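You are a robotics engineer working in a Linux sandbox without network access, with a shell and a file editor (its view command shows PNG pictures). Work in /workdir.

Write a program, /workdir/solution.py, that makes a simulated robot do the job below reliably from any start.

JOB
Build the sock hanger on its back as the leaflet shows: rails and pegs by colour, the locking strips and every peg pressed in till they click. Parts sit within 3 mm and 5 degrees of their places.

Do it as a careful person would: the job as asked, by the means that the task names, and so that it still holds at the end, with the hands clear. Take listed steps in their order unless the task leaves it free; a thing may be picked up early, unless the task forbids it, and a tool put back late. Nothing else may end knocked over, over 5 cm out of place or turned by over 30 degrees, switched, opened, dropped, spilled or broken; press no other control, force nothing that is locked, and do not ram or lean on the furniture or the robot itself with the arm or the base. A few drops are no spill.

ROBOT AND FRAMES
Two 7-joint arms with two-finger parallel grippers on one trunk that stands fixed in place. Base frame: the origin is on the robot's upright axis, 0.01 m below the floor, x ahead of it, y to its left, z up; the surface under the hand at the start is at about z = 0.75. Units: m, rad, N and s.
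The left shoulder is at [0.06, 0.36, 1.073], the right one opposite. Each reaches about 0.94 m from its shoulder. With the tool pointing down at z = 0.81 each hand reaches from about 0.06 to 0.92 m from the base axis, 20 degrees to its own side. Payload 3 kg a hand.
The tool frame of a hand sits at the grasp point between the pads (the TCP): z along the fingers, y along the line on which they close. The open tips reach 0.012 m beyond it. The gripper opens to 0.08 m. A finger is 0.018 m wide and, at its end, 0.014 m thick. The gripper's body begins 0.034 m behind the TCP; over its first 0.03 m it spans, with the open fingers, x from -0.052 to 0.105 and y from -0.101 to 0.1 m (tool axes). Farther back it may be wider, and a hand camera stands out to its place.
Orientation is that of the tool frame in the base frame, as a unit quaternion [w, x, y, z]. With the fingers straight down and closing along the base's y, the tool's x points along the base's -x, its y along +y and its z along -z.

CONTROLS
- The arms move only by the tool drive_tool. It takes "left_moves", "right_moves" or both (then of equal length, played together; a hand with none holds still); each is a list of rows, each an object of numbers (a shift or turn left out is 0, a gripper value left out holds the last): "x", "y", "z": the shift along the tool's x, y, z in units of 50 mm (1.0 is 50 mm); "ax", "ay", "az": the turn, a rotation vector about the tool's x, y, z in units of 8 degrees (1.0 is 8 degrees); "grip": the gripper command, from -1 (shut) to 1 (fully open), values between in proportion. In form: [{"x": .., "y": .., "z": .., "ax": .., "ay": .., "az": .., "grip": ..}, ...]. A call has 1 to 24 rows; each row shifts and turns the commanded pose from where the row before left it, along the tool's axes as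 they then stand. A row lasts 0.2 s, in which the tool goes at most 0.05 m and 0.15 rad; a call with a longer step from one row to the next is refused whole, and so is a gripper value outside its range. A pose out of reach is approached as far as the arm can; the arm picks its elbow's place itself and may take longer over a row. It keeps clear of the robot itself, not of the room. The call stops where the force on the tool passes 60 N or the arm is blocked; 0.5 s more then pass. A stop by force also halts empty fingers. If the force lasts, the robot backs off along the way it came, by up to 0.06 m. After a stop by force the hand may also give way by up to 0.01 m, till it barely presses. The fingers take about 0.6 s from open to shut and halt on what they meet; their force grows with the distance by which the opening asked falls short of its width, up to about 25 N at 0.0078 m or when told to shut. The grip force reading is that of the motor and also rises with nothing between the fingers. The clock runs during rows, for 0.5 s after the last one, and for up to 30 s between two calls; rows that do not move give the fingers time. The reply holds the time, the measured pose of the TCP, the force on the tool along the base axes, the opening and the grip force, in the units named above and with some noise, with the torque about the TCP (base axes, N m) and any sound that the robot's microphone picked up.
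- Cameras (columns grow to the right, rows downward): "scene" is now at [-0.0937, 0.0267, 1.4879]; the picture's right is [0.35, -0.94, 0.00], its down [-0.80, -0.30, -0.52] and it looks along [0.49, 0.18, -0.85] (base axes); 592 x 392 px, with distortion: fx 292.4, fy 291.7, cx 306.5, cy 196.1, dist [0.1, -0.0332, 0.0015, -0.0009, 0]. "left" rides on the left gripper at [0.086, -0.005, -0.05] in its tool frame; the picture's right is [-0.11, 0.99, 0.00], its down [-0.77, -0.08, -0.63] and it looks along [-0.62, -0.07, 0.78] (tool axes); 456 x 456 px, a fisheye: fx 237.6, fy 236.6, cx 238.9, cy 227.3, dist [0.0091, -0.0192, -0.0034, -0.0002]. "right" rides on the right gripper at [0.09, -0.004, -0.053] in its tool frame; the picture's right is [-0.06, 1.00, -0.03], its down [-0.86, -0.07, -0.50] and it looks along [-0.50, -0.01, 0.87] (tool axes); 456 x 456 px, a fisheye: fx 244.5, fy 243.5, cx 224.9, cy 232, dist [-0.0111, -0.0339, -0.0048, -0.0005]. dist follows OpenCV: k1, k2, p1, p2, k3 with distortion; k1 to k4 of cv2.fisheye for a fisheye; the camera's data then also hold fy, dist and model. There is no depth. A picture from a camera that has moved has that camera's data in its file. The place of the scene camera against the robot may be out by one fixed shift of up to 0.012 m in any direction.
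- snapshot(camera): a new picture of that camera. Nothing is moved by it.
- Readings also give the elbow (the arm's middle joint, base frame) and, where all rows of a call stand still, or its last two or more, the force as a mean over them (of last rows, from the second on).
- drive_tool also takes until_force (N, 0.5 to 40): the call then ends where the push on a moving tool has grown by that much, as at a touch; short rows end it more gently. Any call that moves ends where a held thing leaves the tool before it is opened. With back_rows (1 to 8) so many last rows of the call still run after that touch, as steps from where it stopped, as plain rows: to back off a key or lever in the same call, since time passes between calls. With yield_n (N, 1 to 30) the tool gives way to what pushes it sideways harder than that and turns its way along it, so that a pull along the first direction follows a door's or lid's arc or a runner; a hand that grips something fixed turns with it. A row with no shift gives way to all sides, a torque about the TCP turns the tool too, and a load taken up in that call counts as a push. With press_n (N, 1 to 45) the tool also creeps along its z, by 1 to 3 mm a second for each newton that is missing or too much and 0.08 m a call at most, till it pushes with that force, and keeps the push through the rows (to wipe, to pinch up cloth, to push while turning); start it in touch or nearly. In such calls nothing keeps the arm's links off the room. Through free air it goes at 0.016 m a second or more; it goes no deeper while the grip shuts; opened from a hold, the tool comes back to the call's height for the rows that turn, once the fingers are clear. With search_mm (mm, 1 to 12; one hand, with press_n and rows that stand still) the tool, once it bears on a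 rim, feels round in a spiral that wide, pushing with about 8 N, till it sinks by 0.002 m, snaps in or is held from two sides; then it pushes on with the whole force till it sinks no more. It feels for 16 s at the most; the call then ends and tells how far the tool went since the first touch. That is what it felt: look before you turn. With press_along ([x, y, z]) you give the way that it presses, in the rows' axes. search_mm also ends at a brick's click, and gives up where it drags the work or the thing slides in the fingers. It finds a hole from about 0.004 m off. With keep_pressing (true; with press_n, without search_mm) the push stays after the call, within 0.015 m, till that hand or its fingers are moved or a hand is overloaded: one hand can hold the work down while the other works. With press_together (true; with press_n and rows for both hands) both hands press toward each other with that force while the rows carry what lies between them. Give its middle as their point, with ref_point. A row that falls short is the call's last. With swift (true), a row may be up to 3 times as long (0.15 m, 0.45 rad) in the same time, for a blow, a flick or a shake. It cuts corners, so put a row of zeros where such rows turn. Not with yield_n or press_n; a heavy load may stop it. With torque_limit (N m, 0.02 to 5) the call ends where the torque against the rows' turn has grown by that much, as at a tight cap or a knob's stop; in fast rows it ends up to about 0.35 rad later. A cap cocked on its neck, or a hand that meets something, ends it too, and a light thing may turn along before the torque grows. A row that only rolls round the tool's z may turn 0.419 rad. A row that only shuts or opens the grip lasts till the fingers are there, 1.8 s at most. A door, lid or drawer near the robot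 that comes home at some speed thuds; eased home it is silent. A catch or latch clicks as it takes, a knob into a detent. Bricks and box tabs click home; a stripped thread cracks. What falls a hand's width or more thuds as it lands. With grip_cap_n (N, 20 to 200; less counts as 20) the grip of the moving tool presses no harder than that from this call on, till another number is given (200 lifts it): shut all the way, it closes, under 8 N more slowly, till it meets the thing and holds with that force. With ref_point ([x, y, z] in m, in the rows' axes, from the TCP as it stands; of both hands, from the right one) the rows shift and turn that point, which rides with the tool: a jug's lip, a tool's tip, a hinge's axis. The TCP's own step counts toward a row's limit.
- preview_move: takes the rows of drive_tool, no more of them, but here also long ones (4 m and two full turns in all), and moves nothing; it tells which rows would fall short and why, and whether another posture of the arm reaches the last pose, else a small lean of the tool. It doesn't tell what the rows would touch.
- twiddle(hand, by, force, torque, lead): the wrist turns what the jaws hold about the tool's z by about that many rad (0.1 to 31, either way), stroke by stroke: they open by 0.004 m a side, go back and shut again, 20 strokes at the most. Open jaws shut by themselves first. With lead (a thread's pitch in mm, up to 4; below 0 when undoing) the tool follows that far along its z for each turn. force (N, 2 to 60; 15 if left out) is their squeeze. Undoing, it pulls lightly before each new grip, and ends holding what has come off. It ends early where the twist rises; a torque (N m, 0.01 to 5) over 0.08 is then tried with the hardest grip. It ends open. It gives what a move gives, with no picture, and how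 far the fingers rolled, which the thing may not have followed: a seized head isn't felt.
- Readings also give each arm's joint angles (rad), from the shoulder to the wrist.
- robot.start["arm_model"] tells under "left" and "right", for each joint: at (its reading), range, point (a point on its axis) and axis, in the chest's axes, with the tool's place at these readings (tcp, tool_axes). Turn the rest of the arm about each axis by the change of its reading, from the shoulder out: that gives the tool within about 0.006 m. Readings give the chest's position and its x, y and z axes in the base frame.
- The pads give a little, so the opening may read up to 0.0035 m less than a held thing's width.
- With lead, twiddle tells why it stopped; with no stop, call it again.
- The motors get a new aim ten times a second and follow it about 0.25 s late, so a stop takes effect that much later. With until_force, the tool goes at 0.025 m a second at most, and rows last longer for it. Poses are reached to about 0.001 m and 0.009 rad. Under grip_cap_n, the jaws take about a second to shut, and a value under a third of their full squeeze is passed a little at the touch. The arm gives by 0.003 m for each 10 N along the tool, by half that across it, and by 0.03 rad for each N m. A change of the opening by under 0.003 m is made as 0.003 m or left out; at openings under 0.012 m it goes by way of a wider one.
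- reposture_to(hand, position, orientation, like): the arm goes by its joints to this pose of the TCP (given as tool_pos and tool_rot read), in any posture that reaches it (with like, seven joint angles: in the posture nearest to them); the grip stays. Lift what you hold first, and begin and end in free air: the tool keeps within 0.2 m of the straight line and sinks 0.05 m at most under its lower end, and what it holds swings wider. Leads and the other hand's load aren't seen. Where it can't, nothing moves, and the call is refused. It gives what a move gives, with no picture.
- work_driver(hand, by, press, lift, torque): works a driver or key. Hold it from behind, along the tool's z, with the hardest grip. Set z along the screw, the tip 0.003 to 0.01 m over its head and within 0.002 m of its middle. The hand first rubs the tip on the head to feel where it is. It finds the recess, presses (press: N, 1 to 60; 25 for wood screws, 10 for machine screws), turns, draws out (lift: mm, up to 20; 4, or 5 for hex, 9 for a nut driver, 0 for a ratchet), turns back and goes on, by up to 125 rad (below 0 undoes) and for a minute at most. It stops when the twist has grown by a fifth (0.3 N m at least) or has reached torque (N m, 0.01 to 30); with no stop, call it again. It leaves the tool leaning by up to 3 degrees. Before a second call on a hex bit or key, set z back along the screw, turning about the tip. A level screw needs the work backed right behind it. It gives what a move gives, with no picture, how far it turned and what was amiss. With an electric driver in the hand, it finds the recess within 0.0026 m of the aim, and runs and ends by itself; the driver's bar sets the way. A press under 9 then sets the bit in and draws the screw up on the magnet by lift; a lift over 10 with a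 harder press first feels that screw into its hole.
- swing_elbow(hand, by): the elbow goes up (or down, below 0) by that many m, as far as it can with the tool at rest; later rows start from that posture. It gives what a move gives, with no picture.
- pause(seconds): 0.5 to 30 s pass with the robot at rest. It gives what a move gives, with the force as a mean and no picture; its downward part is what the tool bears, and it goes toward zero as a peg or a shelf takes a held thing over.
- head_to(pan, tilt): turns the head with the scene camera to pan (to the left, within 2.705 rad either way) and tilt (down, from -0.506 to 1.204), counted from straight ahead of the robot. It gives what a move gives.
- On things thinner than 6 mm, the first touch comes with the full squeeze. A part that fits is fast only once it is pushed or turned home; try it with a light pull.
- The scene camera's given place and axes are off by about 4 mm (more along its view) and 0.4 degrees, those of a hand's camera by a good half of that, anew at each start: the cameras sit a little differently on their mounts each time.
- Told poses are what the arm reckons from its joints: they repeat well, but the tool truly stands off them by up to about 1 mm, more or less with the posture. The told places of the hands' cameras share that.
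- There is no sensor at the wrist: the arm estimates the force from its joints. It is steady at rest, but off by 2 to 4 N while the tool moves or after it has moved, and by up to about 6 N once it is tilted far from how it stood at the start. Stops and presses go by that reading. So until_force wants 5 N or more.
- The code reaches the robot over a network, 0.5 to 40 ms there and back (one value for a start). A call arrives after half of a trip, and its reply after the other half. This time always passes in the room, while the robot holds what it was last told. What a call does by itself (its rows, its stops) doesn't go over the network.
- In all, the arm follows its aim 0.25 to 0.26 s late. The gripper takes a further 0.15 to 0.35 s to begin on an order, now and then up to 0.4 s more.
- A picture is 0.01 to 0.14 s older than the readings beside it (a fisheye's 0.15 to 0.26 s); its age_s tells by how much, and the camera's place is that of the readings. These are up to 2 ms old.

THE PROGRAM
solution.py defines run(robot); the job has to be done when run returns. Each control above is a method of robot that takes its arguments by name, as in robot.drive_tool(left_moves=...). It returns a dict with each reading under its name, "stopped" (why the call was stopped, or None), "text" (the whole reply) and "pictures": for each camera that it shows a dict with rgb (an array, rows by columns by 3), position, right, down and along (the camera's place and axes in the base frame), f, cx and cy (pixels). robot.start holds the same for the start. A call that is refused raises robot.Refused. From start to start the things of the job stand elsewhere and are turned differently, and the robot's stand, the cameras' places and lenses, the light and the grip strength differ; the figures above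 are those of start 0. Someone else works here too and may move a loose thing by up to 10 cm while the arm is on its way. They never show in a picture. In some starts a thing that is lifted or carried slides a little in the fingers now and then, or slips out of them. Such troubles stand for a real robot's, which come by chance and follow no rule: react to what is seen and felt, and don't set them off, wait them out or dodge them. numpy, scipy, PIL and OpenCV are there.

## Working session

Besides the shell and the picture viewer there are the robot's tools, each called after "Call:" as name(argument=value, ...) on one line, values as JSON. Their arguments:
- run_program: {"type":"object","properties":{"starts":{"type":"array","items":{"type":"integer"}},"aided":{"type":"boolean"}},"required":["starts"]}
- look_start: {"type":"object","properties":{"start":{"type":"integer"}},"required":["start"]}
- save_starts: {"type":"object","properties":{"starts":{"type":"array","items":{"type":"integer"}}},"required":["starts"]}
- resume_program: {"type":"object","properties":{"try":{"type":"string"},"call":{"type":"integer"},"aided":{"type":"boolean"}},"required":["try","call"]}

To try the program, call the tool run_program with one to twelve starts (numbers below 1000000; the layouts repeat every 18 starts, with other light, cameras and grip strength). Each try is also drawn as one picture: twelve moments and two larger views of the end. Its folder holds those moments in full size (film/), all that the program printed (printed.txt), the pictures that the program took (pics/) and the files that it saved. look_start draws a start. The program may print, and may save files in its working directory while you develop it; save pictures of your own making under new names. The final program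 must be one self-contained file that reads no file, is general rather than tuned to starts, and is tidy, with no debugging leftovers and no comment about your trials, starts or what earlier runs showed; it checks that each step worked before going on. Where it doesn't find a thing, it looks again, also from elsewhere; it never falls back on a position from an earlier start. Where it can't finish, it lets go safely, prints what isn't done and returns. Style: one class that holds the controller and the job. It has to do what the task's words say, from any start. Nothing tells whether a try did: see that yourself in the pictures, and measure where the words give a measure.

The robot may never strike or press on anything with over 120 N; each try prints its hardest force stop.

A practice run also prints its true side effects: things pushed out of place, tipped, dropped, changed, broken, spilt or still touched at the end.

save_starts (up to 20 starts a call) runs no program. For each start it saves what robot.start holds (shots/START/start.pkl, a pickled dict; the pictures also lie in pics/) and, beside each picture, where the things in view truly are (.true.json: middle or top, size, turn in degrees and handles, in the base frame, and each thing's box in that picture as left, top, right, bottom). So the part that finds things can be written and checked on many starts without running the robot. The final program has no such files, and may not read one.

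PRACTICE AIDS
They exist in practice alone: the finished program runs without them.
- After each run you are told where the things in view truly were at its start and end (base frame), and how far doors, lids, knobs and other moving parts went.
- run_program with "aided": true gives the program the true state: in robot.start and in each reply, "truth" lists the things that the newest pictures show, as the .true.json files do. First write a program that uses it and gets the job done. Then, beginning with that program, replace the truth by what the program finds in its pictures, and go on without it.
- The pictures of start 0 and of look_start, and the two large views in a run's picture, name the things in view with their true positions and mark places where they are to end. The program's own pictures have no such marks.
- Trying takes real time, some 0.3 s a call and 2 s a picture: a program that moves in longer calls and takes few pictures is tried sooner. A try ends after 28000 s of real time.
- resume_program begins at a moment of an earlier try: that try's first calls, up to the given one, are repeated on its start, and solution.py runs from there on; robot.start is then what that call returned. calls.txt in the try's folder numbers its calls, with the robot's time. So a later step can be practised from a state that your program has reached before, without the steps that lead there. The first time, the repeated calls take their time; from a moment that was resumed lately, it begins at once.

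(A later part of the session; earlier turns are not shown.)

```bash
cd /workdir && ls && wc -l src/*.py dev/*.py && cat src/a_geometry.py
```

```text
dev
pics
runs
shots
solution.py
src
start0
tmp
  278 src/a_geometry.py
  240 src/b_vision.py
   64 src/c_reach.py
  342 src/d_job.py
  108 dev/base.py
   92 dev/dims.py
   37 dev/ex1.py
   77 dev/ex2.py
   39 dev/ex3.py
   28 dev/shapefit.py
   10 dev/sheet.py
    8 dev/show.py
   26 dev/util.py
   37 dev/vt.py
   69 dev/wrap.py
   41 dev/x_first.py
   23 dev/x_probe.py
   26 dev/x_survey.py
 1545 total
"""Builds the sock hanger: rails, then locking strips, then the pegs colour by colour.

Every thing is found by matching its outline in a top-down map of the pictures, and measured by
fitting the edges of its model. A held part and its seat are measured in one and the same picture.

Poses are 4 x 4 matrices in the base frame. A hand's frame sits at the TCP, with z toward the
wrist, y along the closing line and x away from the camera. A part's frame has z up from its
underside and y across the two faces by which it is gripped. Sizes are those of a kit of scale 1.
"""
from itertools import product
from types import SimpleNamespace as Record

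import cv2
import numpy as np
from numpy.linalg import inv, norm
from scipy.ndimage import gaussian_filter1d
from scipy.spatial.transform import Rotation

MM = 0.001
DEG = np.pi / 180

COLOURS = ("blue", "yellow", "green", "pink")  # in the order of the leaflet's steps
HUES = {  # middle and half width in degrees, least saturation
    "blue": (215, 28, 0.36), "yellow": (53, 13, 0.36), "green": (122, 42, 0.23),
    "pink": (334, 30, 0.14), "orange": (18, 17, 0.46), "wood": (32, 13, 0.22),
}

FRAME_HALF = (100 * MM, 140 * MM)
FRAME_TOP = 22 * MM
BEAM_X = 90 * MM
STUD_Y, STUD_HEIGHT = 72 * MM, 7 * MM
SLOT_Y = (108 * MM, 36 * MM, -36 * MM, -108 * MM)
SLOT_FLOOR = 8 * MM
RAIL = (186 * MM, 16 * MM, 13.6 * MM)
STRIP = (260 * MM, 20 * MM, 11.6 * MM)
HOLE_X = (52 * MM, 0.0, -52 * MM)
BLOCK = (160 * MM, 200 * MM, 16 * MM)
BLOCK_HOLES = tuple(product((-55 * MM, 0.0, 55 * MM), (-75 * MM, -25 * MM, 25 * MM, 75 * MM)))
PEG = (20.4 * MM, 12 * MM, 71.2 * MM)
STEM = 9 * MM
LEAFLET_WIDTH, LEAFLET_HEIGHT, LEAFLET_LEAN = 420 * MM, 297 * MM, 30 * DEG


# ---------------------------------------------------------------- poses

def shift(x=0.0, y=0.0, z=0.0):
    pose = np.eye(4)
    pose[:3, 3] = x, y, z
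    return pose


def turn(x=0.0, y=0.0, z=0.0):
    pose = np.eye(4)
    pose[:3, :3] = cv2.Rodrigues(np.array([x, y, z], float))[0]
    return pose


def twist(six):
    return shift(*six[:3]) @ turn(*six[3:6])


def untwist(pose):
    return np.r_[pose[:3, 3], Rotation.from_matrix(pose[:3, :3]).as_rotvec()]


def carry(pose, points):
    return np.asarray(points, float) @ pose[:3, :3].T + pose[:3, 3]


def wrap(angle, period=2 * np.pi):
    return (angle + period / 2) % period - period / 2


def heading(pose):
    return np.arctan2(pose[1, 0] - pose[0, 1], pose[0, 0] + pose[1, 1])


def tilt(pose):
    return np.arccos(np.clip(pose[2, 2], -1, 1))


def level(x, y, z, yaw):
    return shift(x, y, z) @ turn(z=yaw)


def raised(pose, by):
    return shift(z=by) @ pose


def at_height(pose, z):
    return raised(pose, z - pose[2, 3])


def apart(first, second):
    """The distance and the angle between two poses."""
    six = untwist(inv(first) @ second)
    return norm(six[:3]), norm(six[3:])


def unit(vectors):
    return vectors / (norm(vectors, axis=-1, keepdims=True) + 1e-12)


def spread(x, y, z, about_x, about_y, about_z):
    """How far a pose may be off along and about its own axes, given in mm and degrees."""
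    return np.array([x * MM, y * MM, z * MM, about_x * DEG, about_y * DEG, about_z * DEG])


HALF_TURN = turn(z=np.pi)
TOOL_TO_HAND = turn(y=np.pi)


# ---------------------------------------------------------------- shapes
# A shape has boxes (lowest and highest corner), which hide what is behind them, a skin of points
# that the hands keep clear of, and edge samples.
# A sample has seven rows: point, tangent, normal and extent of either face, and (cue, 0, 0).

BY_COLOUR, BY_SHADE = 0, 1


def edge(start, end, face, other=None, cue=BY_COLOUR, step=3 * MM):
    start, end = np.array(start, float), np.array(end, float)
    length = norm(end - start)
    along = (end - start) / length
    other = other or (-np.array(face[0]), face[1])
    margin = min(2 * MM, length / 4)
    count = int(np.clip(length / step, 5, 40))
    return [[start + along * s, along, *face, *other, (cue, 0, 0)]
            for s in np.linspace(margin, length - margin, count)]


def ring(x, y, z, radius, cue, outward=2.5 * MM):
    samples = []
    for angle in np.arange(0, 360, 15) * DEG:
        out = np.array([np.cos(angle), np.sin(angle), 0])
        samples.append([(x, y, z) + out * radius, (-out[1], out[0], 0), (0, 0, 1), out * outward,
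                        (0, 0, -1), out * outward, (cue, 0, 0)])
    return samples


def prism(outline, low, high, breadth, cue=BY_COLOUR, rims=(0, 1), skip=(), step=3 * MM):
    """The edges of an upright prism with a counter-clockwise outline."""
    corners = np.c_[np.array(outline, float), np.zeros(len(outline))]
    sides = np.roll(corners, -1, 0) - corners
    normals = unit(np.cross(sides, (0, 0, 1)))
    samples = []
    for i, (corner, side, normal) in enumerate(zip(corners, sides, normals)):
        for rim in () if i in skip else rims:
            up = np.array([0, 0, 2 * rim - 1.0])
            start = corner + (0, 0, (low, high)[rim])
            samples += edge(start, start + side, (up, -normal * breadth),
                            (normal, -up * (high - low)), cue, step=step)
        if len(rims) == 2:
            samples += edge(corner + (0, 0, low), corner + (0, 0, high), (normal, side),
                            (normals[i - 1], -sides[i - 1]), cue, step=step)
    return samples


def rectangle(half_x, half_y, x=0.0, y=0.0):
    return [(x + i * half_x, y + j * half_y) for i, j in ((1, -1), (1, 1), (-1, 1), (-1, -1))]


def box(half_x, half_y, low, high, x=0.0, y=0.0):
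    return (x - half_x, y - half_y, low), (x + half_x, y + half_y, high)


def box_tops(boxes, step=6 * MM):
    """Points spread over the top faces of the boxes."""
    points = []
    for low, high in boxes:
        xs, ys = (np.linspace(low[i], high[i], 2 + int((high[i] - low[i]) / step)) for i in (0, 1))
        points += product(xs, ys, [high[2]])
    return np.array(points)


def shape_of(samples, boxes, size, skin=None):
    return Record(edges=np.array(samples, float), boxes=np.array(boxes, float), size=np.array(size),
                  skin=box_tops(boxes) if skin is None else skin)


def slab_shape(size, rings):
    half = size[0] / 2, size[1] / 2
    samples = prism(rectangle(*half), 0, size[2], min(size[1], 20 * MM))
    for x, y, radius, cue in rings:
        samples += ring(x, y, size[2], radius, cue)
    return shape_of(samples, [box(*half, 0, size[2])], size)


def frame_shape():
    (outer, end), inner, back, half = FRAME_HALF, 80 * MM, 93.6 * MM, 8.6 * MM
    beam = [(inner, -end), (outer, -end), (outer, end), (inner, end)]
    for y in SLOT_Y:
        beam += [(inner, y + half), (back, y + half), (back, y - half), (inner, y - half)]
    samples = prism(rectangle(9 * MM, 128 * MM), 0, 6 * MM, 18 * MM, rims=(1,), skip=(1, 3))
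    boxes = [box(9 * MM, 128 * MM, 0, 6 * MM)]
    for side in (1, -1):
        samples += prism(side * np.array(beam), 0, FRAME_TOP, 10 * MM, rims=(1,))
        samples += prism(rectangle(inner, 6 * MM, y=side * 134 * MM), 0, 12 * MM, 12 * MM,
                         rims=(1,), skip=(0, 2))
        for y in SLOT_Y:
            border = y + side * 12 * MM
            samples += edge((-7 * MM, border, 6 * MM), (7 * MM, border, 6 * MM),
                            ((0, 0, 1), (0, side * 6 * MM, 0)))
        boxes += [box(10 * MM, end, 0, FRAME_TOP, x=side * BEAM_X),
                  box(inner, 6 * MM, 0, 12 * MM, y=side * 134 * MM)]
        boxes += [box(3 * MM, 3 * MM, FRAME_TOP, FRAME_TOP + STUD_HEIGHT, side * BEAM_X, y)
                  for y in (STUD_Y, -STUD_Y)]
    return shape_of(samples, boxes, (2 * outer, 2 * end, FRAME_TOP))


def peg_shape(flank=((10.2, 15), (7.65, 43), (7.95, 58), (4, 71.2))):
    flank = np.array(flank) * MM
    outline = np.r_[flank, flank[::-1] * (-1, 1)]
    samples = np.array(prism(outline, -PEG[1] / 2, PEG[1] / 2, 5 * MM, skip=(len(outline) - 1,),
                             step=1.5 * MM), float)
    samples[:, :6] = samples[:, :6] @ turn(x=np.pi / 2)[:3, :3].T
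    boxes = [box(9.5 * MM, PEG[1] / 2, STEM, 36 * MM), box(8 * MM, PEG[1] / 2, 36 * MM, 62 * MM),
             box(6 * MM, PEG[1] / 2, 62 * MM, PEG[2]), box(2.5 * MM, 2.5 * MM, 0, STEM)]
    return shape_of(samples, boxes, PEG)


def leaflet_shape():
    """The sheet leans back from its foot line, which runs along y."""
    half = LEAFLET_HEIGHT / 2, LEAFLET_WIDTH / 2
    stand = shift(z=4.5 * MM) @ turn(y=LEAFLET_LEAN - np.pi / 2) @ shift(x=half[0])
    samples = np.array(prism(rectangle(*half), -0.01 * MM, 0, 20 * MM, rims=(1,)), float)
    samples[:, :6] = samples[:, :6] @ stand[:3, :3].T
    samples[:, 0] += stand[:3, 3]
    return shape_of(samples, [box(20 * MM, half[1], 0, 5 * MM, x=20 * MM)], (0, LEAFLET_WIDTH, 0),
                    carry(stand, box_tops([box(*half, 0, 0)], 9 * MM)))


def hand_boxes(gap):
    boxes = [box(24 * MM, 102 * MM, 34 * MM, 50 * MM), box(32 * MM, 104 * MM, 50 * MM, 130 * MM),
             box(79 * MM, 22 * MM, 34 * MM, 70 * MM, x=-26 * MM)]
    for side in (1, -1):
        for thick, low, high in ((14, -12, 8), (20, 8, 15), (27, 15, 34)):
            boxes.append(box(10 * MM, thick * MM / 2, low * MM, high * MM,
                             y=side * (gap + thick * MM) / 2))
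    return np.array(boxes)


SHAPES = {
    "frame": frame_shape(),
    "rail": slab_shape(RAIL, [(x, 0, 3.2 * MM, BY_SHADE) for x in HOLE_X]),
    "strip": slab_shape(STRIP, [(x, 0, 5 * MM, BY_COLOUR) for x in (STUD_Y, -STUD_Y)]),
    "block": slab_shape(BLOCK, []),
    "peg": peg_shape(),
    "leaflet": leaflet_shape(),
}


def thing_of(kind, colour, number=""):
    """A thing on the table. Its base is the frame or the block, if it sits in one of them."""
    return Record(name=f"{colour} {kind} {number}".strip(), kind=kind, colour=colour, shape=SHAPES[kind],
                  pose=None, base=None)


def hidden(eye, points, pose, boxes, slack=2 * MM):
    """Which points lie behind one of the boxes, seen from the eye. A box round the eye hides nothing."""
    back = inv(pose)
    eye = carry(back, eye)
    rays = carry(back, points) - eye + 1e-9
    first, second = ((boxes[:, None, i] - eye) / rays for i in (0, 1))
    enter, leave = np.minimum(first, second).max(2), np.maximum(first, second).min(2)
    return ((enter < leave) & (enter > 0) & (enter < 1 - slack / norm(rays, axis=1))).any(0)


def box_distance(points, pose, boxes):
    """The least distance from the points to each box, below zero where a point is inside."""
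    local = carry(inv(pose), points)[:, None]
    beyond = np.maximum(boxes[:, 0] - local, local - boxes[:, 1])
    distance = norm(np.maximum(beyond, 0), axis=2) + np.minimum(beyond.max(2), 0)
    return distance.min(0, initial=1.0)


def box_corners(boxes):
    return np.array([corner for limits in boxes for corner in product(*limits.T)])
```

```bash
cd /workdir && cat src/b_vision.py src/c_reach.py
```

```text
# ---------------------------------------------------------------- pictures

def camera_pose(picture):
    """The camera's pose as the robot tells it."""
    left, _, right = np.linalg.svd(np.array([picture[k] for k in ("right", "down", "along")], float).T)
    pose = shift(*picture["position"])
    pose[:3, :3] = left @ right
    return pose


def balanced(rgb):
    """The picture with its colour cast removed, going by the dark grey table top."""
    rgb = rgb.astype(np.float32)
    coarse = cv2.blur(rgb, (7, 7))[::4, ::4].reshape(-1, 3)
    top = coarse.max(1)
    grey = coarse[(top > 25) & (top < 125) & (top - coarse.min(1) < 0.3 * top)]
    if len(grey) < 200:
        return rgb
    return rgb / np.median(grey / grey.mean(1, keepdims=True), axis=0)


def view_of(picture, pose, hand=None, gap=0.0):
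    rgb = balanced(np.asarray(picture["rgb"]))
    return Record(
        rgb=rgb, hsv=cv2.cvtColor(cv2.GaussianBlur(rgb, (0, 0), 0.7) / 255, cv2.COLOR_RGB2HSV),
        focal=np.array([picture["f"], picture.get("fy", picture["f"])], float),
        centre=np.array([picture["cx"], picture["cy"]], float),
        dist=np.r_[picture.get("dist", ()), np.zeros(5)], fisheye=picture.get("model") == "fisheye",
        pose=pose, hand=hand, gap=gap, masks={})


def lens(view, local):
    """The pixels of points given in the camera's frame."""
    k = view.dist
    if view.fisheye:
        radius = norm(local[:, :2], axis=1) + 1e-12
        angle = np.minimum(np.arctan2(radius, local[:, 2]), 1.35)
        bent = angle * np.polyval([k[3], k[2], k[1], k[0], 1], angle ** 2)
        return local[:, :2] * (bent / radius)[:, None] * view.focal + view.centre
    x, y = np.clip(local[:, :2] / np.maximum(local[:, 2:], 1e-6), -1.6, 1.6).T
    square = x * x + y * y
    gain = np.polyval([k[4], k[1], k[0], 1], square)
    return np.c_[x * gain + 2 * k[2] * x * y + k[3] * (square + 2 * x * x),
                 y * gain + 2 * k[3] * x * y + k[2] * (square + 2 * y * y)] * view.focal + view.centre


def project(view, points):
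    return lens(view, carry(inv(view.pose), points))


def in_sight(view, points, solids=()):
    """Which points are inside the picture and behind neither the hand nor one of the solids."""
    local = carry(inv(view.pose), points)
    pixels = lens(view, local)
    seen = ((pixels > 4) & (pixels < np.array(view.rgb.shape[1::-1]) - 5)).all(1)
    seen &= unit(local)[:, 2] > np.cos(58 * DEG)
    if view.hand is not None:
        solids = [(view.hand, hand_boxes(view.gap)), *solids]
    for pose, boxes in solids:
        seen[seen] = ~hidden(view.pose[:3, 3], points[seen], pose, boxes)
    return seen


def sample(image, pixels, smooth=cv2.INTER_LINEAR):
    pixels = np.asarray(pixels, np.float32)
    if pixels.ndim == 2:
        return sample(image, pixels[None], smooth)[0]
    return cv2.remap(image, pixels[..., 0], pixels[..., 1], smooth, borderMode=cv2.BORDER_REPLICATE)


def ramp(values, middle, width):
    return np.clip((values - middle) / width + 0.5, 0, 1)


def mask(view, colour):
    """How well each pixel has this colour, from 0 to 1."""
    if colour not in view.masks:
        hue, saturation, value = cv2.split(view.hsv)
        if colour == "white":
            result = ramp(value * (1 - saturation), 0.52, 0.4) * ramp(-saturation, -0.3, 0.2)
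        elif colour == "table":
            result = ramp(-value, -0.47, 0.1) * ramp(-saturation * value, -0.07, 0.04)
        else:
            middle, half, least = HUES[colour]
            result = (ramp(-abs(wrap(hue - middle, 360)), -half, 8) * ramp(saturation, least, 0.14)
                      * ramp(saturation * value, 0.06, 0.05))
        view.masks[colour] = result.astype(np.float32)
    return view.masks[colour]


# ---------------------------------------------------------------- finding things

CELL = 3 * MM
MAP_X, MAP_Y = np.arange(0.15, 1.1, CELL), np.arange(-0.8, 1.0, CELL)


def top_map(views, colours, z, solids=()):
    """A map of the plane at height z: 1 where it has one of the colours, -1 where not, 0 if unseen."""
    grid = np.stack([*np.meshgrid(MAP_X, MAP_Y, indexing="ij"), np.full((len(MAP_X), len(MAP_Y)), z)], -1)
    points = grid.reshape(-1, 3)
    total, weights = 0.0, 1e-6
    for view in views:
        image = np.minimum(sum(mask(view, colour) for colour in colours), 1)
        weight = in_sight(view, points, solids) / norm(points - view.pose[:3, 3], axis=1) ** 4
        weight = weight.reshape(grid.shape[:2])
        total += weight * (2 * sample(image, project(view, points).reshape(*weight.shape, 2)) - 1)
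        weights += weight
    return (total / weights).astype(np.float32)


def footprint(boxes, yaw, half, grow=0.0):
    """The turned boxes from above, as a square piece of map round their origin."""
    image = np.zeros((2 * half + 1, 2 * half + 1), np.uint8)
    for low, high in boxes:
        outline = np.array(rectangle(*((high - low)[:2] / 2 + grow - CELL / 2), *(high + low)[:2] / 2))
        cells = outline @ turn(z=yaw)[:2, :2].T / CELL + half
        cv2.fillConvexPoly(image, np.int32(np.round(cells[:, ::-1] * 16)), 1, shift=4)
    return image.astype(np.float32)


def matches(chart, boxes, count, upright=False):
    """The best places (score, x, y, yaw) where the map shows the boxes' footprint and nothing round it.

    An upright thing covers the map behind it too.
    """
    best, best_yaw = np.full(chart.shape, -1.0), np.zeros(chart.shape)
    half = int((norm(box_corners(boxes)[:, :2], axis=1).max() + 0.05) / CELL)
    outer = boxes - [(0, 0, 0), (30 * MM * upright, 0, 0)]
    for yaw in np.arange(-90, 90, 2.5) * DEG / (1 + upright):
        inside = footprint(boxes, yaw, half)
        around = np.maximum(footprint(outer, yaw, half, 18 * MM * (1 + upright))
                            - footprint(boxes, yaw, half, 6 * MM), 0)
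        score = cv2.filter2D(chart, -1, (inside / inside.sum() - around / around.sum()) / 2,
                             borderType=cv2.BORDER_CONSTANT)
        best_yaw[score > best] = yaw
        best = np.maximum(best, score)
    found = []
    for _ in range(count):
        i, j = np.unravel_index(best.argmax(), best.shape)
        found.append((best[i, j], MAP_X[i], MAP_Y[j], best_yaw[i, j]))
        local = np.stack(np.meshgrid(MAP_X - MAP_X[i], MAP_Y - MAP_Y[j], indexing="ij"), -1)
        local = abs(local @ turn(z=best_yaw[i, j])[:2, :2])
        best[(local < box_corners(boxes)[:, :2].max(0) + 10 * MM).all(2)] = -1
    return found


# ---------------------------------------------------------------- measuring things

def usable_edges(view, edges, pose, scale, solids):
    """The samples that show as a clean step: points, pixels, inward normals and cues."""
    points = edges[:, 0] * scale
    to_camera = inv(view.pose) @ pose
    pixels = lens(view, carry(to_camera, points))
    along = lens(view, carry(to_camera, points + edges[:, 1] * MM)) - pixels
    normals = unit(np.c_[-along[:, 1], along[:, 0]])
    to_eye = inv(to_camera)[:3, 3] - points
    front = np.array([(edges[:, i] * to_eye).sum(1) > 0 for i in (2, 4)])
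    width = np.array([((lens(view, carry(to_camera, points + edges[:, i] * scale)) - pixels) * normals).sum(1)
                      for i in (3, 5)])
    front &= abs(width) > 0.3
    inward = np.where(front[0], width[0], width[1])
    keep = (front[0] != front[1]) & (abs(inward) > 2)
    keep[keep] = in_sight(view, carry(pose, points[keep]), solids)
    return points[keep], pixels[keep], (normals * np.sign(inward)[:, None])[keep], edges[keep, 6, 0]


def find_steps(view, colour, pixels, normals, cues, radius):
    """How far along each normal the picture steps into the colour, and whether it does at all."""
    pitch, span = 0.25, 7
    offsets = np.arange(-radius - 2 * span * pitch, radius + 2 * span * pitch + 1e-6, pitch)
    line = pixels[:, None] + offsets[None, :, None] * normals[:, None]
    aside = np.c_[-normals[:, 1], normals[:, 0]][:, None]
    rgb = sum(sample(view.rgb, line + k * aside, cv2.INTER_CUBIC) for k in (-1, 0, 1)) / 3
    shade = rgb.max(2)
    member = np.where(cues[:, None] == BY_SHADE, shade / (shade.max(1, keepdims=True) + 1),
                      sum(sample(mask(view, colour), line + k * aside) for k in (-1, 1)) / 2)
    slope = gaussian_filter1d(rgb, 2.5, axis=1, order=1, mode="nearest") / pitch
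    rise = np.roll(member, -span, 1) - np.roll(member, 2 * span - 3, 1)
    score = norm(slope, axis=2) * np.clip(rise, 0, 0.6) * (1 - 0.4 * (offsets / radius) ** 2)
    rows, at = np.arange(len(pixels)), np.where(abs(offsets) <= radius, score, -1).argmax(1)
    steep = (slope * unit(rgb[rows, at + span] - rgb[rows, at - span])[:, None]).sum(2)
    peak = np.where(abs(np.arange(len(offsets)) - at[:, None]) <= 5, steep, -1e9).argmax(1)
    before, top, after = (steep[rows, peak + k] for k in (-1, 0, 1))
    found = (top >= before) & (top >= after) & (top > 4) & (rise[rows, at] > 0.2)
    fine = np.clip(0.5 * (before - after) / (before - 2 * top + after - 1e-6), -1, 1)
    return offsets[peak] + pitch * fine, found


def fit(things, guess, views, scale, loose, solids=(), radii=(7, 4, 2.5, 2), camera_loose=()):
    """Fits the edges of things that move as one, from a guess at the pose of the first of them.

    The guess may be off by about `loose`. With camera_loose (six figures for the camera's mount,
    one for the scale) these are fitted too. `support` is the share of the edges that agree, for
    the motion in the plane that they confirm least.
    """
    sigma = np.r_[loose, 0.25, camera_loose]
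    state = np.zeros(14)
    places = [np.eye(4)] + [inv(things[0].pose) @ thing.pose for thing in things[1:]]

    def misses(values, seen):
        body, mount = guess @ twist(values), twist(values[7:13])
        return np.concatenate([
            ((lens(view, carry(inv(view.pose @ mount) @ body, points * (scale + values[13])))
              - target) * normals).sum(1) - values[6] for view, points, target, normals in seen])

    for radius in radii:
        pose, size = guess @ twist(state), scale + state[13]
        own = [(pose @ place, thing.shape.boxes * size) for thing, place in zip(things, places)]
        seen, found = [], [np.zeros(0, bool)]
        for view, (i, thing) in product(views, enumerate(things)):
            moved = Record(**{**vars(view), "pose": view.pose @ twist(state[7:13])})
            others = own if thing.kind == "frame" else own[:i] + own[i + 1:]
            points, pixels, normals, cues = usable_edges(moved, thing.shape.edges, own[i][0], size,
                                                         [*solids, *others])
            if len(points):
                offset, hit = find_steps(view, thing.colour, pixels, normals, cues, radius)
                target = pixels + offset[:, None] * normals
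                seen.append((view, carry(places[i], points) / size, target, normals))
                found.append(hit)
        found = np.concatenate(found)
        if found.sum() < 12:
            return Record(pose=guess, support=0.0, share=0.0, count=len(found), mount=np.eye(4), scale=scale)
        miss = misses(state, seen)
        slopes = np.array([(misses(state + 1e-3 * s * np.eye(14)[i], seen) - miss) * 1e3
                           for i, s in enumerate(sigma)]).T
        before = state[:len(sigma)] / sigma
        step = np.zeros(len(sigma))
        for tolerance in np.geomspace(radius / 2, max(0.35, radius / 8), 6):
            trust = found / (1 + ((miss + slopes @ step) / tolerance) ** 2) ** 1.5 / 0.6 ** 2
            step = -np.linalg.solve((slopes.T * trust) @ slopes + np.eye(len(sigma)),
                                    slopes.T @ (trust * miss) + before)
        state[:len(sigma)] += step * sigma
    agrees = found & (abs(miss + slopes @ step) < 0.8)
    planar = unit(slopes[:, [0, 1, 5]] / sigma[[0, 1, 5]] * (1, 1, 4 / things[0].shape.size[:2].max()))
    whole, part = planar.T @ planar, planar[agrees].T @ planar[agrees]
    support = np.linalg.eigvals(np.linalg.solve(whole + 0.05 * np.eye(3), part)).real.min()
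    return Record(pose=guess @ twist(state), support=support, share=agrees.mean(), count=len(agrees),
                  mount=twist(state[7:13]), scale=scale + state[13])


# ---------------------------------------------------------------- the arms

HANDS = ("left", "right")
SIDE = {"left": 1, "right": -1}
ROW_KEYS, ROW_UNITS = ("x", "y", "z", "ax", "ay", "az"), spread(50, 50, 50, 8, 8, 8)
FULLY_OPEN = 80 * MM
SHORTEST_SPAN, LONGEST_SPAN = 0.2126, 0.7194


def shoulder(hand):
    return np.array([0.06, 0.36 * SIDE[hand], 1.073])


def bearing(hand, pose):
    x, y, _ = pose[:3, 3] - shoulder(hand)
    return np.arctan2(y, x)


def wrist_span(hand, pose):
    """The distance from the shoulder to the wrist with the hand at this pose."""
    x, y, z = carry(inv(pose), shoulder(hand))
    return np.hypot(np.hypot(x, y) - 0.088, z - 0.207)


def wrist_roll(hand, pose):
    """About how far the last joint stands from the middle of its range."""
    return wrap(heading(pose) - bearing(hand, pose) + SIDE[hand] * 45 * DEG)


def reach_margin(hand, pose):
    span = wrist_span(hand, pose)
    return min(LONGEST_SPAN - span, span - SHORTEST_SPAN, 0.1 * (2.55 - abs(wrist_roll(hand, pose))))


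def within_reach(hand, pose, margin=3 * MM):
    """The pose, shifted toward or away from the shoulder as far as the arm needs."""
    outward = np.array([np.cos(bearing(hand, pose)), np.sin(bearing(hand, pose))])
    for _ in range(6):
        span = wrist_span(hand, pose)
        pose = shift(*outward * (np.clip(span, SHORTEST_SPAN + margin, LONGEST_SPAN - margin) - span)) @ pose
    return pose


def straight(start, end, stride):
    """The poses after start on the straight way to end, each within one row of the last."""
    six = untwist(inv(start) @ end)
    count = int(max(norm(six[:3]) / stride, norm(six[3:]) / 0.14)) + 1
    return [start @ twist(six * (i + 1) / count) for i in range(count)]


def sweep(hand, start, end):
    """Poses from start to end that turn the hand the way round that its wrist allows."""
    angle = (wrist_roll(hand, end) - wrist_roll(hand, start)) + (bearing(hand, end) - bearing(hand, start))
    first, last = (np.r_[pose[:3, 3], untwist(pose @ turn(z=-heading(pose)))[3:]] for pose in (start, end))
    count = int(max(norm((last - first)[:3]) / 0.04, (abs(angle) + norm((last - first)[3:])) / 0.135)) + 2
    return [twist(first + (last - first) * s) @ turn(z=heading(start) + angle * s)
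            for s in np.linspace(0, 1, count)]


def run_in(goal):
    """The last two poses of a way. The arm rounds off small steps, so the last one is kept large."""
    return [raised(goal, 5 * MM) @ turn(x=1.5 * DEG), goal]
```

```bash
cd /workdir && cat src/d_job.py
```

```text
# ---------------------------------------------------------------- the job

GRIPS = {  # in mm and degrees: the fingertips' heights over the underside, offsets, pitches, rolls
    "rail": Record(tips=(3, 5.5), offsets=range(-75, 76, 15), pitches=range(-12, 13, 4), rolls=range(-12, 13, 6)),
    "strip": Record(tips=(3,), offsets=range(-100, 101, 20), pitches=range(-12, 13, 4), rolls=range(-12, 13, 6)),
    "peg": Record(tips=(41, 48), offsets=(0,), pitches=range(-16, 17, 4), rolls=(0,)),
}
ENTRY = {"rail": FRAME_TOP - SLOT_FLOOR, "strip": STUD_HEIGHT, "peg": STEM}  # how deep a part goes in
ON_TABLE = spread(4, 4, 1, 0.2, 0.2, 2)


class HangerBuilder:
    def __init__(self, robot):
        self.robot = robot
        self.reading = robot.start
        self.hand = None  # the hand at work; the other one is parked
        self.load = self.hold = None  # the part in that hand, and its pose there
        self.mounts = dict.fromkeys((*HANDS, "scene"), np.eye(4))
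        self.scale, self.table = 1.0, 0.745
        self.frame, self.block = thing_of("frame", "white"), thing_of("block", "wood")
        self.leaflet = thing_of("leaflet", "white")
        self.rails = [thing_of("rail", colour) for colour in COLOURS]
        self.strips = [thing_of("strip", "orange", number) for number in (1, 2)]
        self.things = [self.frame, self.block, self.leaflet, *self.rails, *self.strips]
        self.steps = []

    # ------------------------------------------------------------ what is where

    def group(self, base):
        return [base] + [thing for thing in self.things if thing.base is base]

    def others(self, *but):
        return [thing for thing in self.things if thing.pose is not None and thing not in but]

    def size(self, thing):
        return 1.0 if thing is self.leaflet else self.scale

    def solids(self, *but):
        return [(thing.pose, thing.shape.boxes * self.size(thing)) for thing in self.others(*but)]

    def obstacles(self, *but):
        return np.concatenate([np.zeros((0, 3))] + [carry(thing.pose, thing.shape.skin * self.size(thing))
                                                    for thing in self.others(*but)])

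    def note_pose(self, thing, pose):
        for rider in self.group(thing)[1:]:
            rider.pose = pose @ inv(thing.pose) @ rider.pose
        thing.pose = pose

    def seat_in(self, holder, kind, colour, x, y, z, yaw=0.0):
        return Record(holder=holder, kind=kind, colour=colour, part=None,
                      place=level(*np.array([x, y, z]) * self.scale, yaw))

    # ------------------------------------------------------------ moving

    def read(self, name):
        return self.reading[f"{self.hand}_{name}"]

    def pose(self):
        pose = shift(*self.read("tool_pos"))
        pose[:3, :3] = Rotation.from_quat(np.roll(self.read("tool_rot"), -1)).as_matrix()
        return pose @ TOOL_TO_HAND

    def drive(self, way=(), gap=None, stride=45 * MM, still=0, **options):
        """Moves the hand through the poses. Returns why it was stopped, or None."""
        poses = [self.pose()]
        for pose in way:
            poses += straight(poses[-1], pose, stride)
        tools = [pose @ TOOL_TO_HAND for pose in poses]
        rows = [dict(zip(ROW_KEYS, (untwist(inv(a) @ b) / ROW_UNITS).tolist())) for a, b in zip(tools, tools[1:])]
        rows += [{} for _ in range(still if rows else max(still, 1))]
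        if gap is not None:
            rows[0]["grip"] = float(np.clip(2 * gap / FULLY_OPEN - 1, -1, 1))
        for first in range(0, len(rows), 24):
            self.reading = self.robot.drive_tool(**{f"{self.hand}_moves": rows[first:first + 24]}, **options)
            if self.reading["stopped"]:
                break
        if self.load:
            self.load.pose = self.pose() @ self.hold
        return self.reading["stopped"]

    def lifted_clear(self, pose, points, gap):
        """The pose, raised till the hand and its load are well clear of the points."""
        points = points[norm(points[:, :2] - pose[:2, 3], axis=1) < 0.27]
        while True:
            pose = within_reach(self.hand, pose)
            room = box_distance(points, pose, hand_boxes(gap)).min()
            if self.load:
                boxes = self.load.shape.boxes * self.scale + np.array([(-8, -8, 0), (8, 8, 100)]) * MM
                room = min(room, box_distance(points, pose @ self.hold, boxes).min())
            if room > 12 * MM:
                return pose
            pose = raised(pose, 5 * MM)

    def travel(self, goal, gap=None):
        """Goes to the goal as low as the things on the way allow, and comes to rest there."""
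        points, start = self.obstacles(self.load), self.pose()
        way = [self.lifted_clear(pose, points, max(gap or 0, self.read("finger_gap")))
               for pose in sweep(self.hand, start, goal)]
        heights = np.array([pose[2, 3] for pose in way])
        heights = np.maximum.reduce([heights, np.r_[heights[1:], 0], np.r_[0, heights[:-1]]])
        heights = np.minimum(np.maximum.accumulate(heights), np.maximum.accumulate(heights[::-1])[::-1])
        way = [within_reach(self.hand, at_height(pose, z)) for pose, z in zip(way, heights)]
        if self.drive(way + run_in(within_reach(self.hand, goal)), gap, still=2):
            raise RuntimeError(f"the {self.hand} arm was stopped on its way")

    def park(self):
        self.travel(level(*shoulder(self.hand), 65 * DEG * SIDE[self.hand]) @ shift(0.46, 0, -0.03))

    def use(self, hand):
        if self.hand not in (None, hand):
            self.park()
        self.hand = hand

    # ------------------------------------------------------------ looking

    def look(self, camera=None):
        camera = camera or self.hand
        picture = self.robot.snapshot(camera=camera)["pictures"][camera]
        pose = camera_pose(picture) @ self.mounts[camera]
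        if camera == "scene":
            return view_of(picture, pose)
        return view_of(picture, pose, self.pose(), self.read("finger_gap"))

    def look_at(self, pose, height=0.15, aside=0.0, yaw=0, pitch=0):
        over = level(*pose[:2, 3], self.table + height, bearing(self.hand, pose) + yaw * DEG)
        self.travel(over @ shift(0.01, aside) @ turn(y=pitch * DEG), None if self.load else FULLY_OPEN)
        return self.look()

    def measure(self, thing, views, guess=None, loose=ON_TABLE, radii=(7, 4, 2.5, 2), least=0.4):
        """Fits a thing, with all that sits in it, near where it is expected. Tells whether it is there."""
        group = self.group(thing)
        result = fit(group, thing.pose if guess is None else guess, views, self.size(thing), loose,
                     self.solids(*group), radii)
        if result.support > least:
            self.note_pose(thing, result.pose)
        return result.support > least

    def guesses(self, thing, views):
        """Poses on the table at which the views show the thing's outline."""
        colours = {member.colour for member in self.group(thing)} | set(COLOURS if thing is self.block else ())
        boxes = thing.shape.boxes * self.size(thing)
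        chart = top_map(views, colours, self.table + 0.8 * thing.shape.size[2],
                        self.solids(*self.others(self.load)))
        poses = [level(x, y, self.table, yaw)
                 for score, x, y, yaw in matches(chart, boxes, 4, thing is self.leaflet) if score > 0.35]
        twins = [other for other in self.others(thing) if (other.kind, other.colour) == (thing.kind, thing.colour)]
        return [pose for pose in poses if apart(pose, self.frame.pose)[0] < 0.72
                and all(apart(pose, twin.pose)[0] > 28 * MM for twin in twins)]

    def search(self, thing, views):
        """Finds a thing anywhere on the table: in the given views, or else from elsewhere."""
        wide = dict(loose=spread(8, 8, 1, 0.2, 0.2, 3), radii=(12, 8, 5, 3, 2))
        for aside in (None, 0.0, 0.25, 0.5, -0.25):
            if aside is not None:
                views = [self.look_at(shift(y=aside * SIDE[self.hand]) @ self.frame.pose, 0.22), self.look("scene")]
            close = [view for view in views if view.hand is not None]
            for guess in self.guesses(thing, views)[:2]:
                if (self.measure(thing, close, guess, **wide)
                        or self.measure(thing, [self.look_at(guess)], guess, **wide)):
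                    return
        raise RuntimeError(f"the {thing.name} is nowhere to be seen")

    # ------------------------------------------------------------ the survey

    def spot_frame(self, view):
        """Finds the frame before its size and the table's height are known."""
        chart = top_map([view], ["white"], self.table + FRAME_TOP / 2)
        (_, x, y, yaw), size = max((matches(chart, self.frame.shape.boxes * k, 1)[0], k)
                                   for k in (0.88, 0.94, 1.0, 1.06, 1.12))
        result = fit([self.frame], level(x, y, self.table, yaw), [view], size, spread(8, 8, 0.1, 0.3, 0.3, 3),
                     radii=(10, 7, 4, 2, 2), camera_loose=np.r_[np.full(6, 1e-6), 0.1])
        if result.support > 0.5:
            self.frame.pose, self.scale = result.pose, result.scale
        return result.support > 0.5

    def find_frame(self):
        pan, head_tilt = self.reading["head pan, tilt"]
        for turned in (0.0, 0.35, -0.35):
            if turned:
                self.reading = self.robot.head_to(pan=pan + turned, tilt=head_tilt)
            if self.spot_frame(self.look("scene")):
                return
        raise RuntimeError("the frame is nowhere to be seen")

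    def calibrate(self):
        """Fits the hand camera's mount, the kit's scale and the table's height to views of the frame."""
        views = [self.look_at(self.frame.pose, *where) for where in (
            (0.21, 0, 0, -8), (0.13, 0, -75, 20), (0.11, -0.08, 0, 0), (0.11, 0.08, 0, 0), (0.13, 0, 75, 20),
            (0.08, 0, 20, -12))]
        camera_loose = np.r_[spread(1.6, 1.6, 3, 0.25, 0.25, 0.25), 0.06]
        for view in views:
            if self.spot_frame(view):
                result = fit([self.frame], self.frame.pose, views, self.scale, spread(8, 8, 20, 0.2, 0.2, 3),
                             radii=(14, 10, 6, 3, 2, 2), camera_loose=camera_loose)
                if result.support > 0.6:
                    break
        else:
            raise RuntimeError("the frame can't be measured")
        self.frame.pose, self.scale, self.mounts[self.hand] = result.pose, result.scale, result.mount
        self.table = result.pose[2, 3]
        for view in views:
            view.pose = view.pose @ result.mount
        return views

    def colour_at(self, points, views, solids=()):
        votes = [np.mean(np.concatenate([[0], *(sample(mask(view, colour), project(view, points))
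                                                [in_sight(view, points, solids)] for view in views)]))
                 for colour in COLOURS]
        return COLOURS[np.argmax(votes)] if max(votes) > 0.3 else None

    def find_seats(self, views):
        """Lists the leaflet's steps. The marks on the frame's spine tell which rail goes where."""
        marks = [self.colour_at(carry(self.frame.pose, box_tops([box(4 * MM, 8 * MM, 0, 6 * MM, y=y)]) * self.scale),
                                views) for y in SLOT_Y]
        if set(marks) != set(COLOURS):
            raise RuntimeError("the colour marks on the frame can't be read")
        self.steps = [
            [self.seat_in(self.frame, "rail", colour, 0, y, SLOT_FLOOR) for colour, y in zip(marks, SLOT_Y)],
            [self.seat_in(self.frame, "strip", "orange", x, 0, FRAME_TOP, np.pi / 2) for x in (BEAM_X, -BEAM_X)],
            *([self.seat_in(rail, "peg", rail.colour, x, 0, RAIL[2] - STEM) for x in HOLE_X] for rail in self.rails)]

    def find_pegs(self):
        views = [self.look_at(self.block.pose, 0.17, 0, yaw, pitch) for yaw, pitch in ((55, 10), (0, 0), (-50, 10))]
        self.measure(self.block, views)
        self.stands = [self.seat_in(self.block, "peg", None, x, y, BLOCK[2] - STEM) for x, y in BLOCK_HOLES]
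        solids = [(self.block.pose @ stand.place, SHAPES["peg"].boxes * self.scale) for stand in self.stands]
        for i, stand in enumerate(self.stands):
            pose, around = solids[i][0], solids[:i] + solids[i + 1:]
            colour = self.colour_at(carry(pose, [(0, 0, z * MM) for z in range(42, 63, 4)]), views, around)
            if colour:
                peg = stand.part = thing_of("peg", colour, i + 1)
                peg.base, peg.pose = self.block, max(
                    (fit([peg], pose @ turn(z=yaw * DEG), views, self.scale, spread(0.2, 0.2, 0.1, 0.1, 0.1, 15),
                         around, (3, 2, 2)) for yaw in range(0, 180, 30)), key=lambda result: result.share).pose
                self.things.append(peg)

    def survey(self):
        for hand in HANDS:
            self.use(hand)
        self.park()
        self.find_frame()
        self.search(self.block, [self.look("scene"), *self.calibrate()])
        self.find_pegs()
        self.use("left")
        views = [self.look("scene"), *self.calibrate()]
        self.find_seats(views[1:])
        views += [self.look_at(shift(0.03, aside) @ self.frame.pose, 0.19) for aside in (0.26, 0.48)]
        for thing in (self.leaflet, *self.rails, *self.strips):
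            self.search(thing, views)

    # ------------------------------------------------------------ choosing a grip

    def strain(self, hand, pose, gap, points):
        """A cost that grows as a pose gets hard to reach or comes close to other things."""
        reach = min(reach_margin(hand, pose), reach_margin(hand, raised(pose, 45 * MM)))
        if reach < 3 * MM:
            return np.inf
        room = box_distance(points, pose, hand_boxes(gap))
        shortfall = 1 - np.array([reach / (25 * MM), room[:3].min() / (14 * MM), room[3:].min() / (4 * MM)])
        return np.maximum(shortfall, 0) ** 3 @ (3, 8, 5) + 0.1 * abs(wrap(heading(pose) - bearing(hand, pose)))

    def best_grip(self, part, seat):
        """The easiest way to take the part and set it in the seat with one hand."""
        choice, width = GRIPS[part.kind], part.shape.size[1] * self.scale
        target, points = seat.holder.pose @ seat.place, self.obstacles(part)
        here, there = (points[norm(points - pose[:3, 3], axis=1) < 0.24] for pose in (part.pose, target))
        best = Record(cost=np.inf)
        for hand, tip, offset, pitch in sorted(product(HANDS, choice.tips, choice.offsets, choice.pitches),
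                                               key=lambda option: abs(option[2]) / 30 + abs(option[3]) / 8):
            cost = abs(offset) / 30 + abs(pitch) / 8 + 0.3 * (hand != self.hand) + 0.3 * (tip != choice.tips[0])
            if cost > best.cost:
                continue
            grip = shift(offset * MM, 0, (tip * self.scale + 12 + abs(pitch) / 8) * MM) @ turn(y=pitch * DEG)
            extra, end = min((self.strain(hand, target @ turn(z=end) @ grip, width + 8 * MM, there), end)
                             for end in (0, np.pi))
            for start, roll, play in product((0, np.pi), choice.rolls, (18, 11, 6)):
                total, gap = cost + extra + abs(roll) / 4 + 8 / play - 8 / 18, width + play * MM
                if total < best.cost:
                    grasp = turn(z=start) @ raised(grip, (gap / 2 + 10 * MM) * abs(roll) * DEG) @ turn(x=roll * DEG)
                    total += self.strain(hand, part.pose @ grasp, gap, here)
                    if total < best.cost:
                        best = Record(cost=total, part=part, seat=seat, hand=hand, grasp=grasp, gap=gap,
                                      hold=inv(turn(z=start) @ grip), turned=turn(z=end - start),
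                                      info=(tip, offset, pitch, roll, play))
        return best

    # ------------------------------------------------------------ handling a part

    def holds(self, part):
        return abs(self.read("finger_gap") - part.shape.size[1] * self.scale) < 2.5 * MM

    def take(self, plan):
        """Grips the part and lifts it. Tells whether it is in the hand."""
        part, expected = plan.part, plan.part.pose
        self.use(plan.hand)
        self.travel(part.pose @ plan.grasp @ shift(z=50 * MM), plan.gap)
        views = [self.look()]
        if not self.measure(part.base or part, views):
            self.search(part.base or part, views)
            return False
        if np.any(np.array(apart(part.pose, expected)) > (6 * MM, 5 * DEG)):
            return False
        grasp = part.pose @ plan.grasp
        self.drive(run_in(grasp @ shift(z=38 * MM)))
        if not self.drive([grasp], until_force=12):
            self.drive(gap=0.0)
            if self.holds(part):
                self.load, self.hold, part.base = part, inv(self.pose()) @ part.pose, None
                self.gripped()
                self.drive([raised(self.pose(), 16 * MM)], stride=6 * MM)
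                return True
            self.drive(gap=plan.gap)
        self.drive([grasp @ shift(z=50 * MM)])
        return False

    def gripped(self):
        pass

    def line_up(self, plan):
        """Brings the held part just over its seat. Returns the hand's pose with the part home."""
        part, seat = plan.part, plan.seat
        base = seat.holder.base or seat.holder
        entry = ENTRY[part.kind] * self.scale
        for height in (75 * MM if part.kind == "peg" else 35 * MM, 10 * MM):
            self.travel(raised(seat.holder.pose @ seat.place @ plan.turned @ inv(self.hold), entry + height))
            views = [self.look()]
            self.measure(part, views, loose=spread(0.3, 0.7, 0.3, 0.4, 0.3, 2) if part.kind == "peg"
                         else spread(5, 1, 3, 0.5, 3, 0.5), radii=(10, 6, 3, 2, 2))
            self.hold = inv(self.pose()) @ part.pose
            self.measure(base, views)
            if seat.holder is not base:
                self.measure(seat.holder, views, loose=spread(0.5, 0.5, 0.2, 0.1, 0.1, 0.3), radii=(3, 2))
        home = seat.holder.pose @ seat.place @ plan.turned @ inv(self.hold)
        self.drive(run_in(raised(home, entry + 4 * MM)))
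        return home


def run(robot):
    HangerBuilder(robot).build()
```

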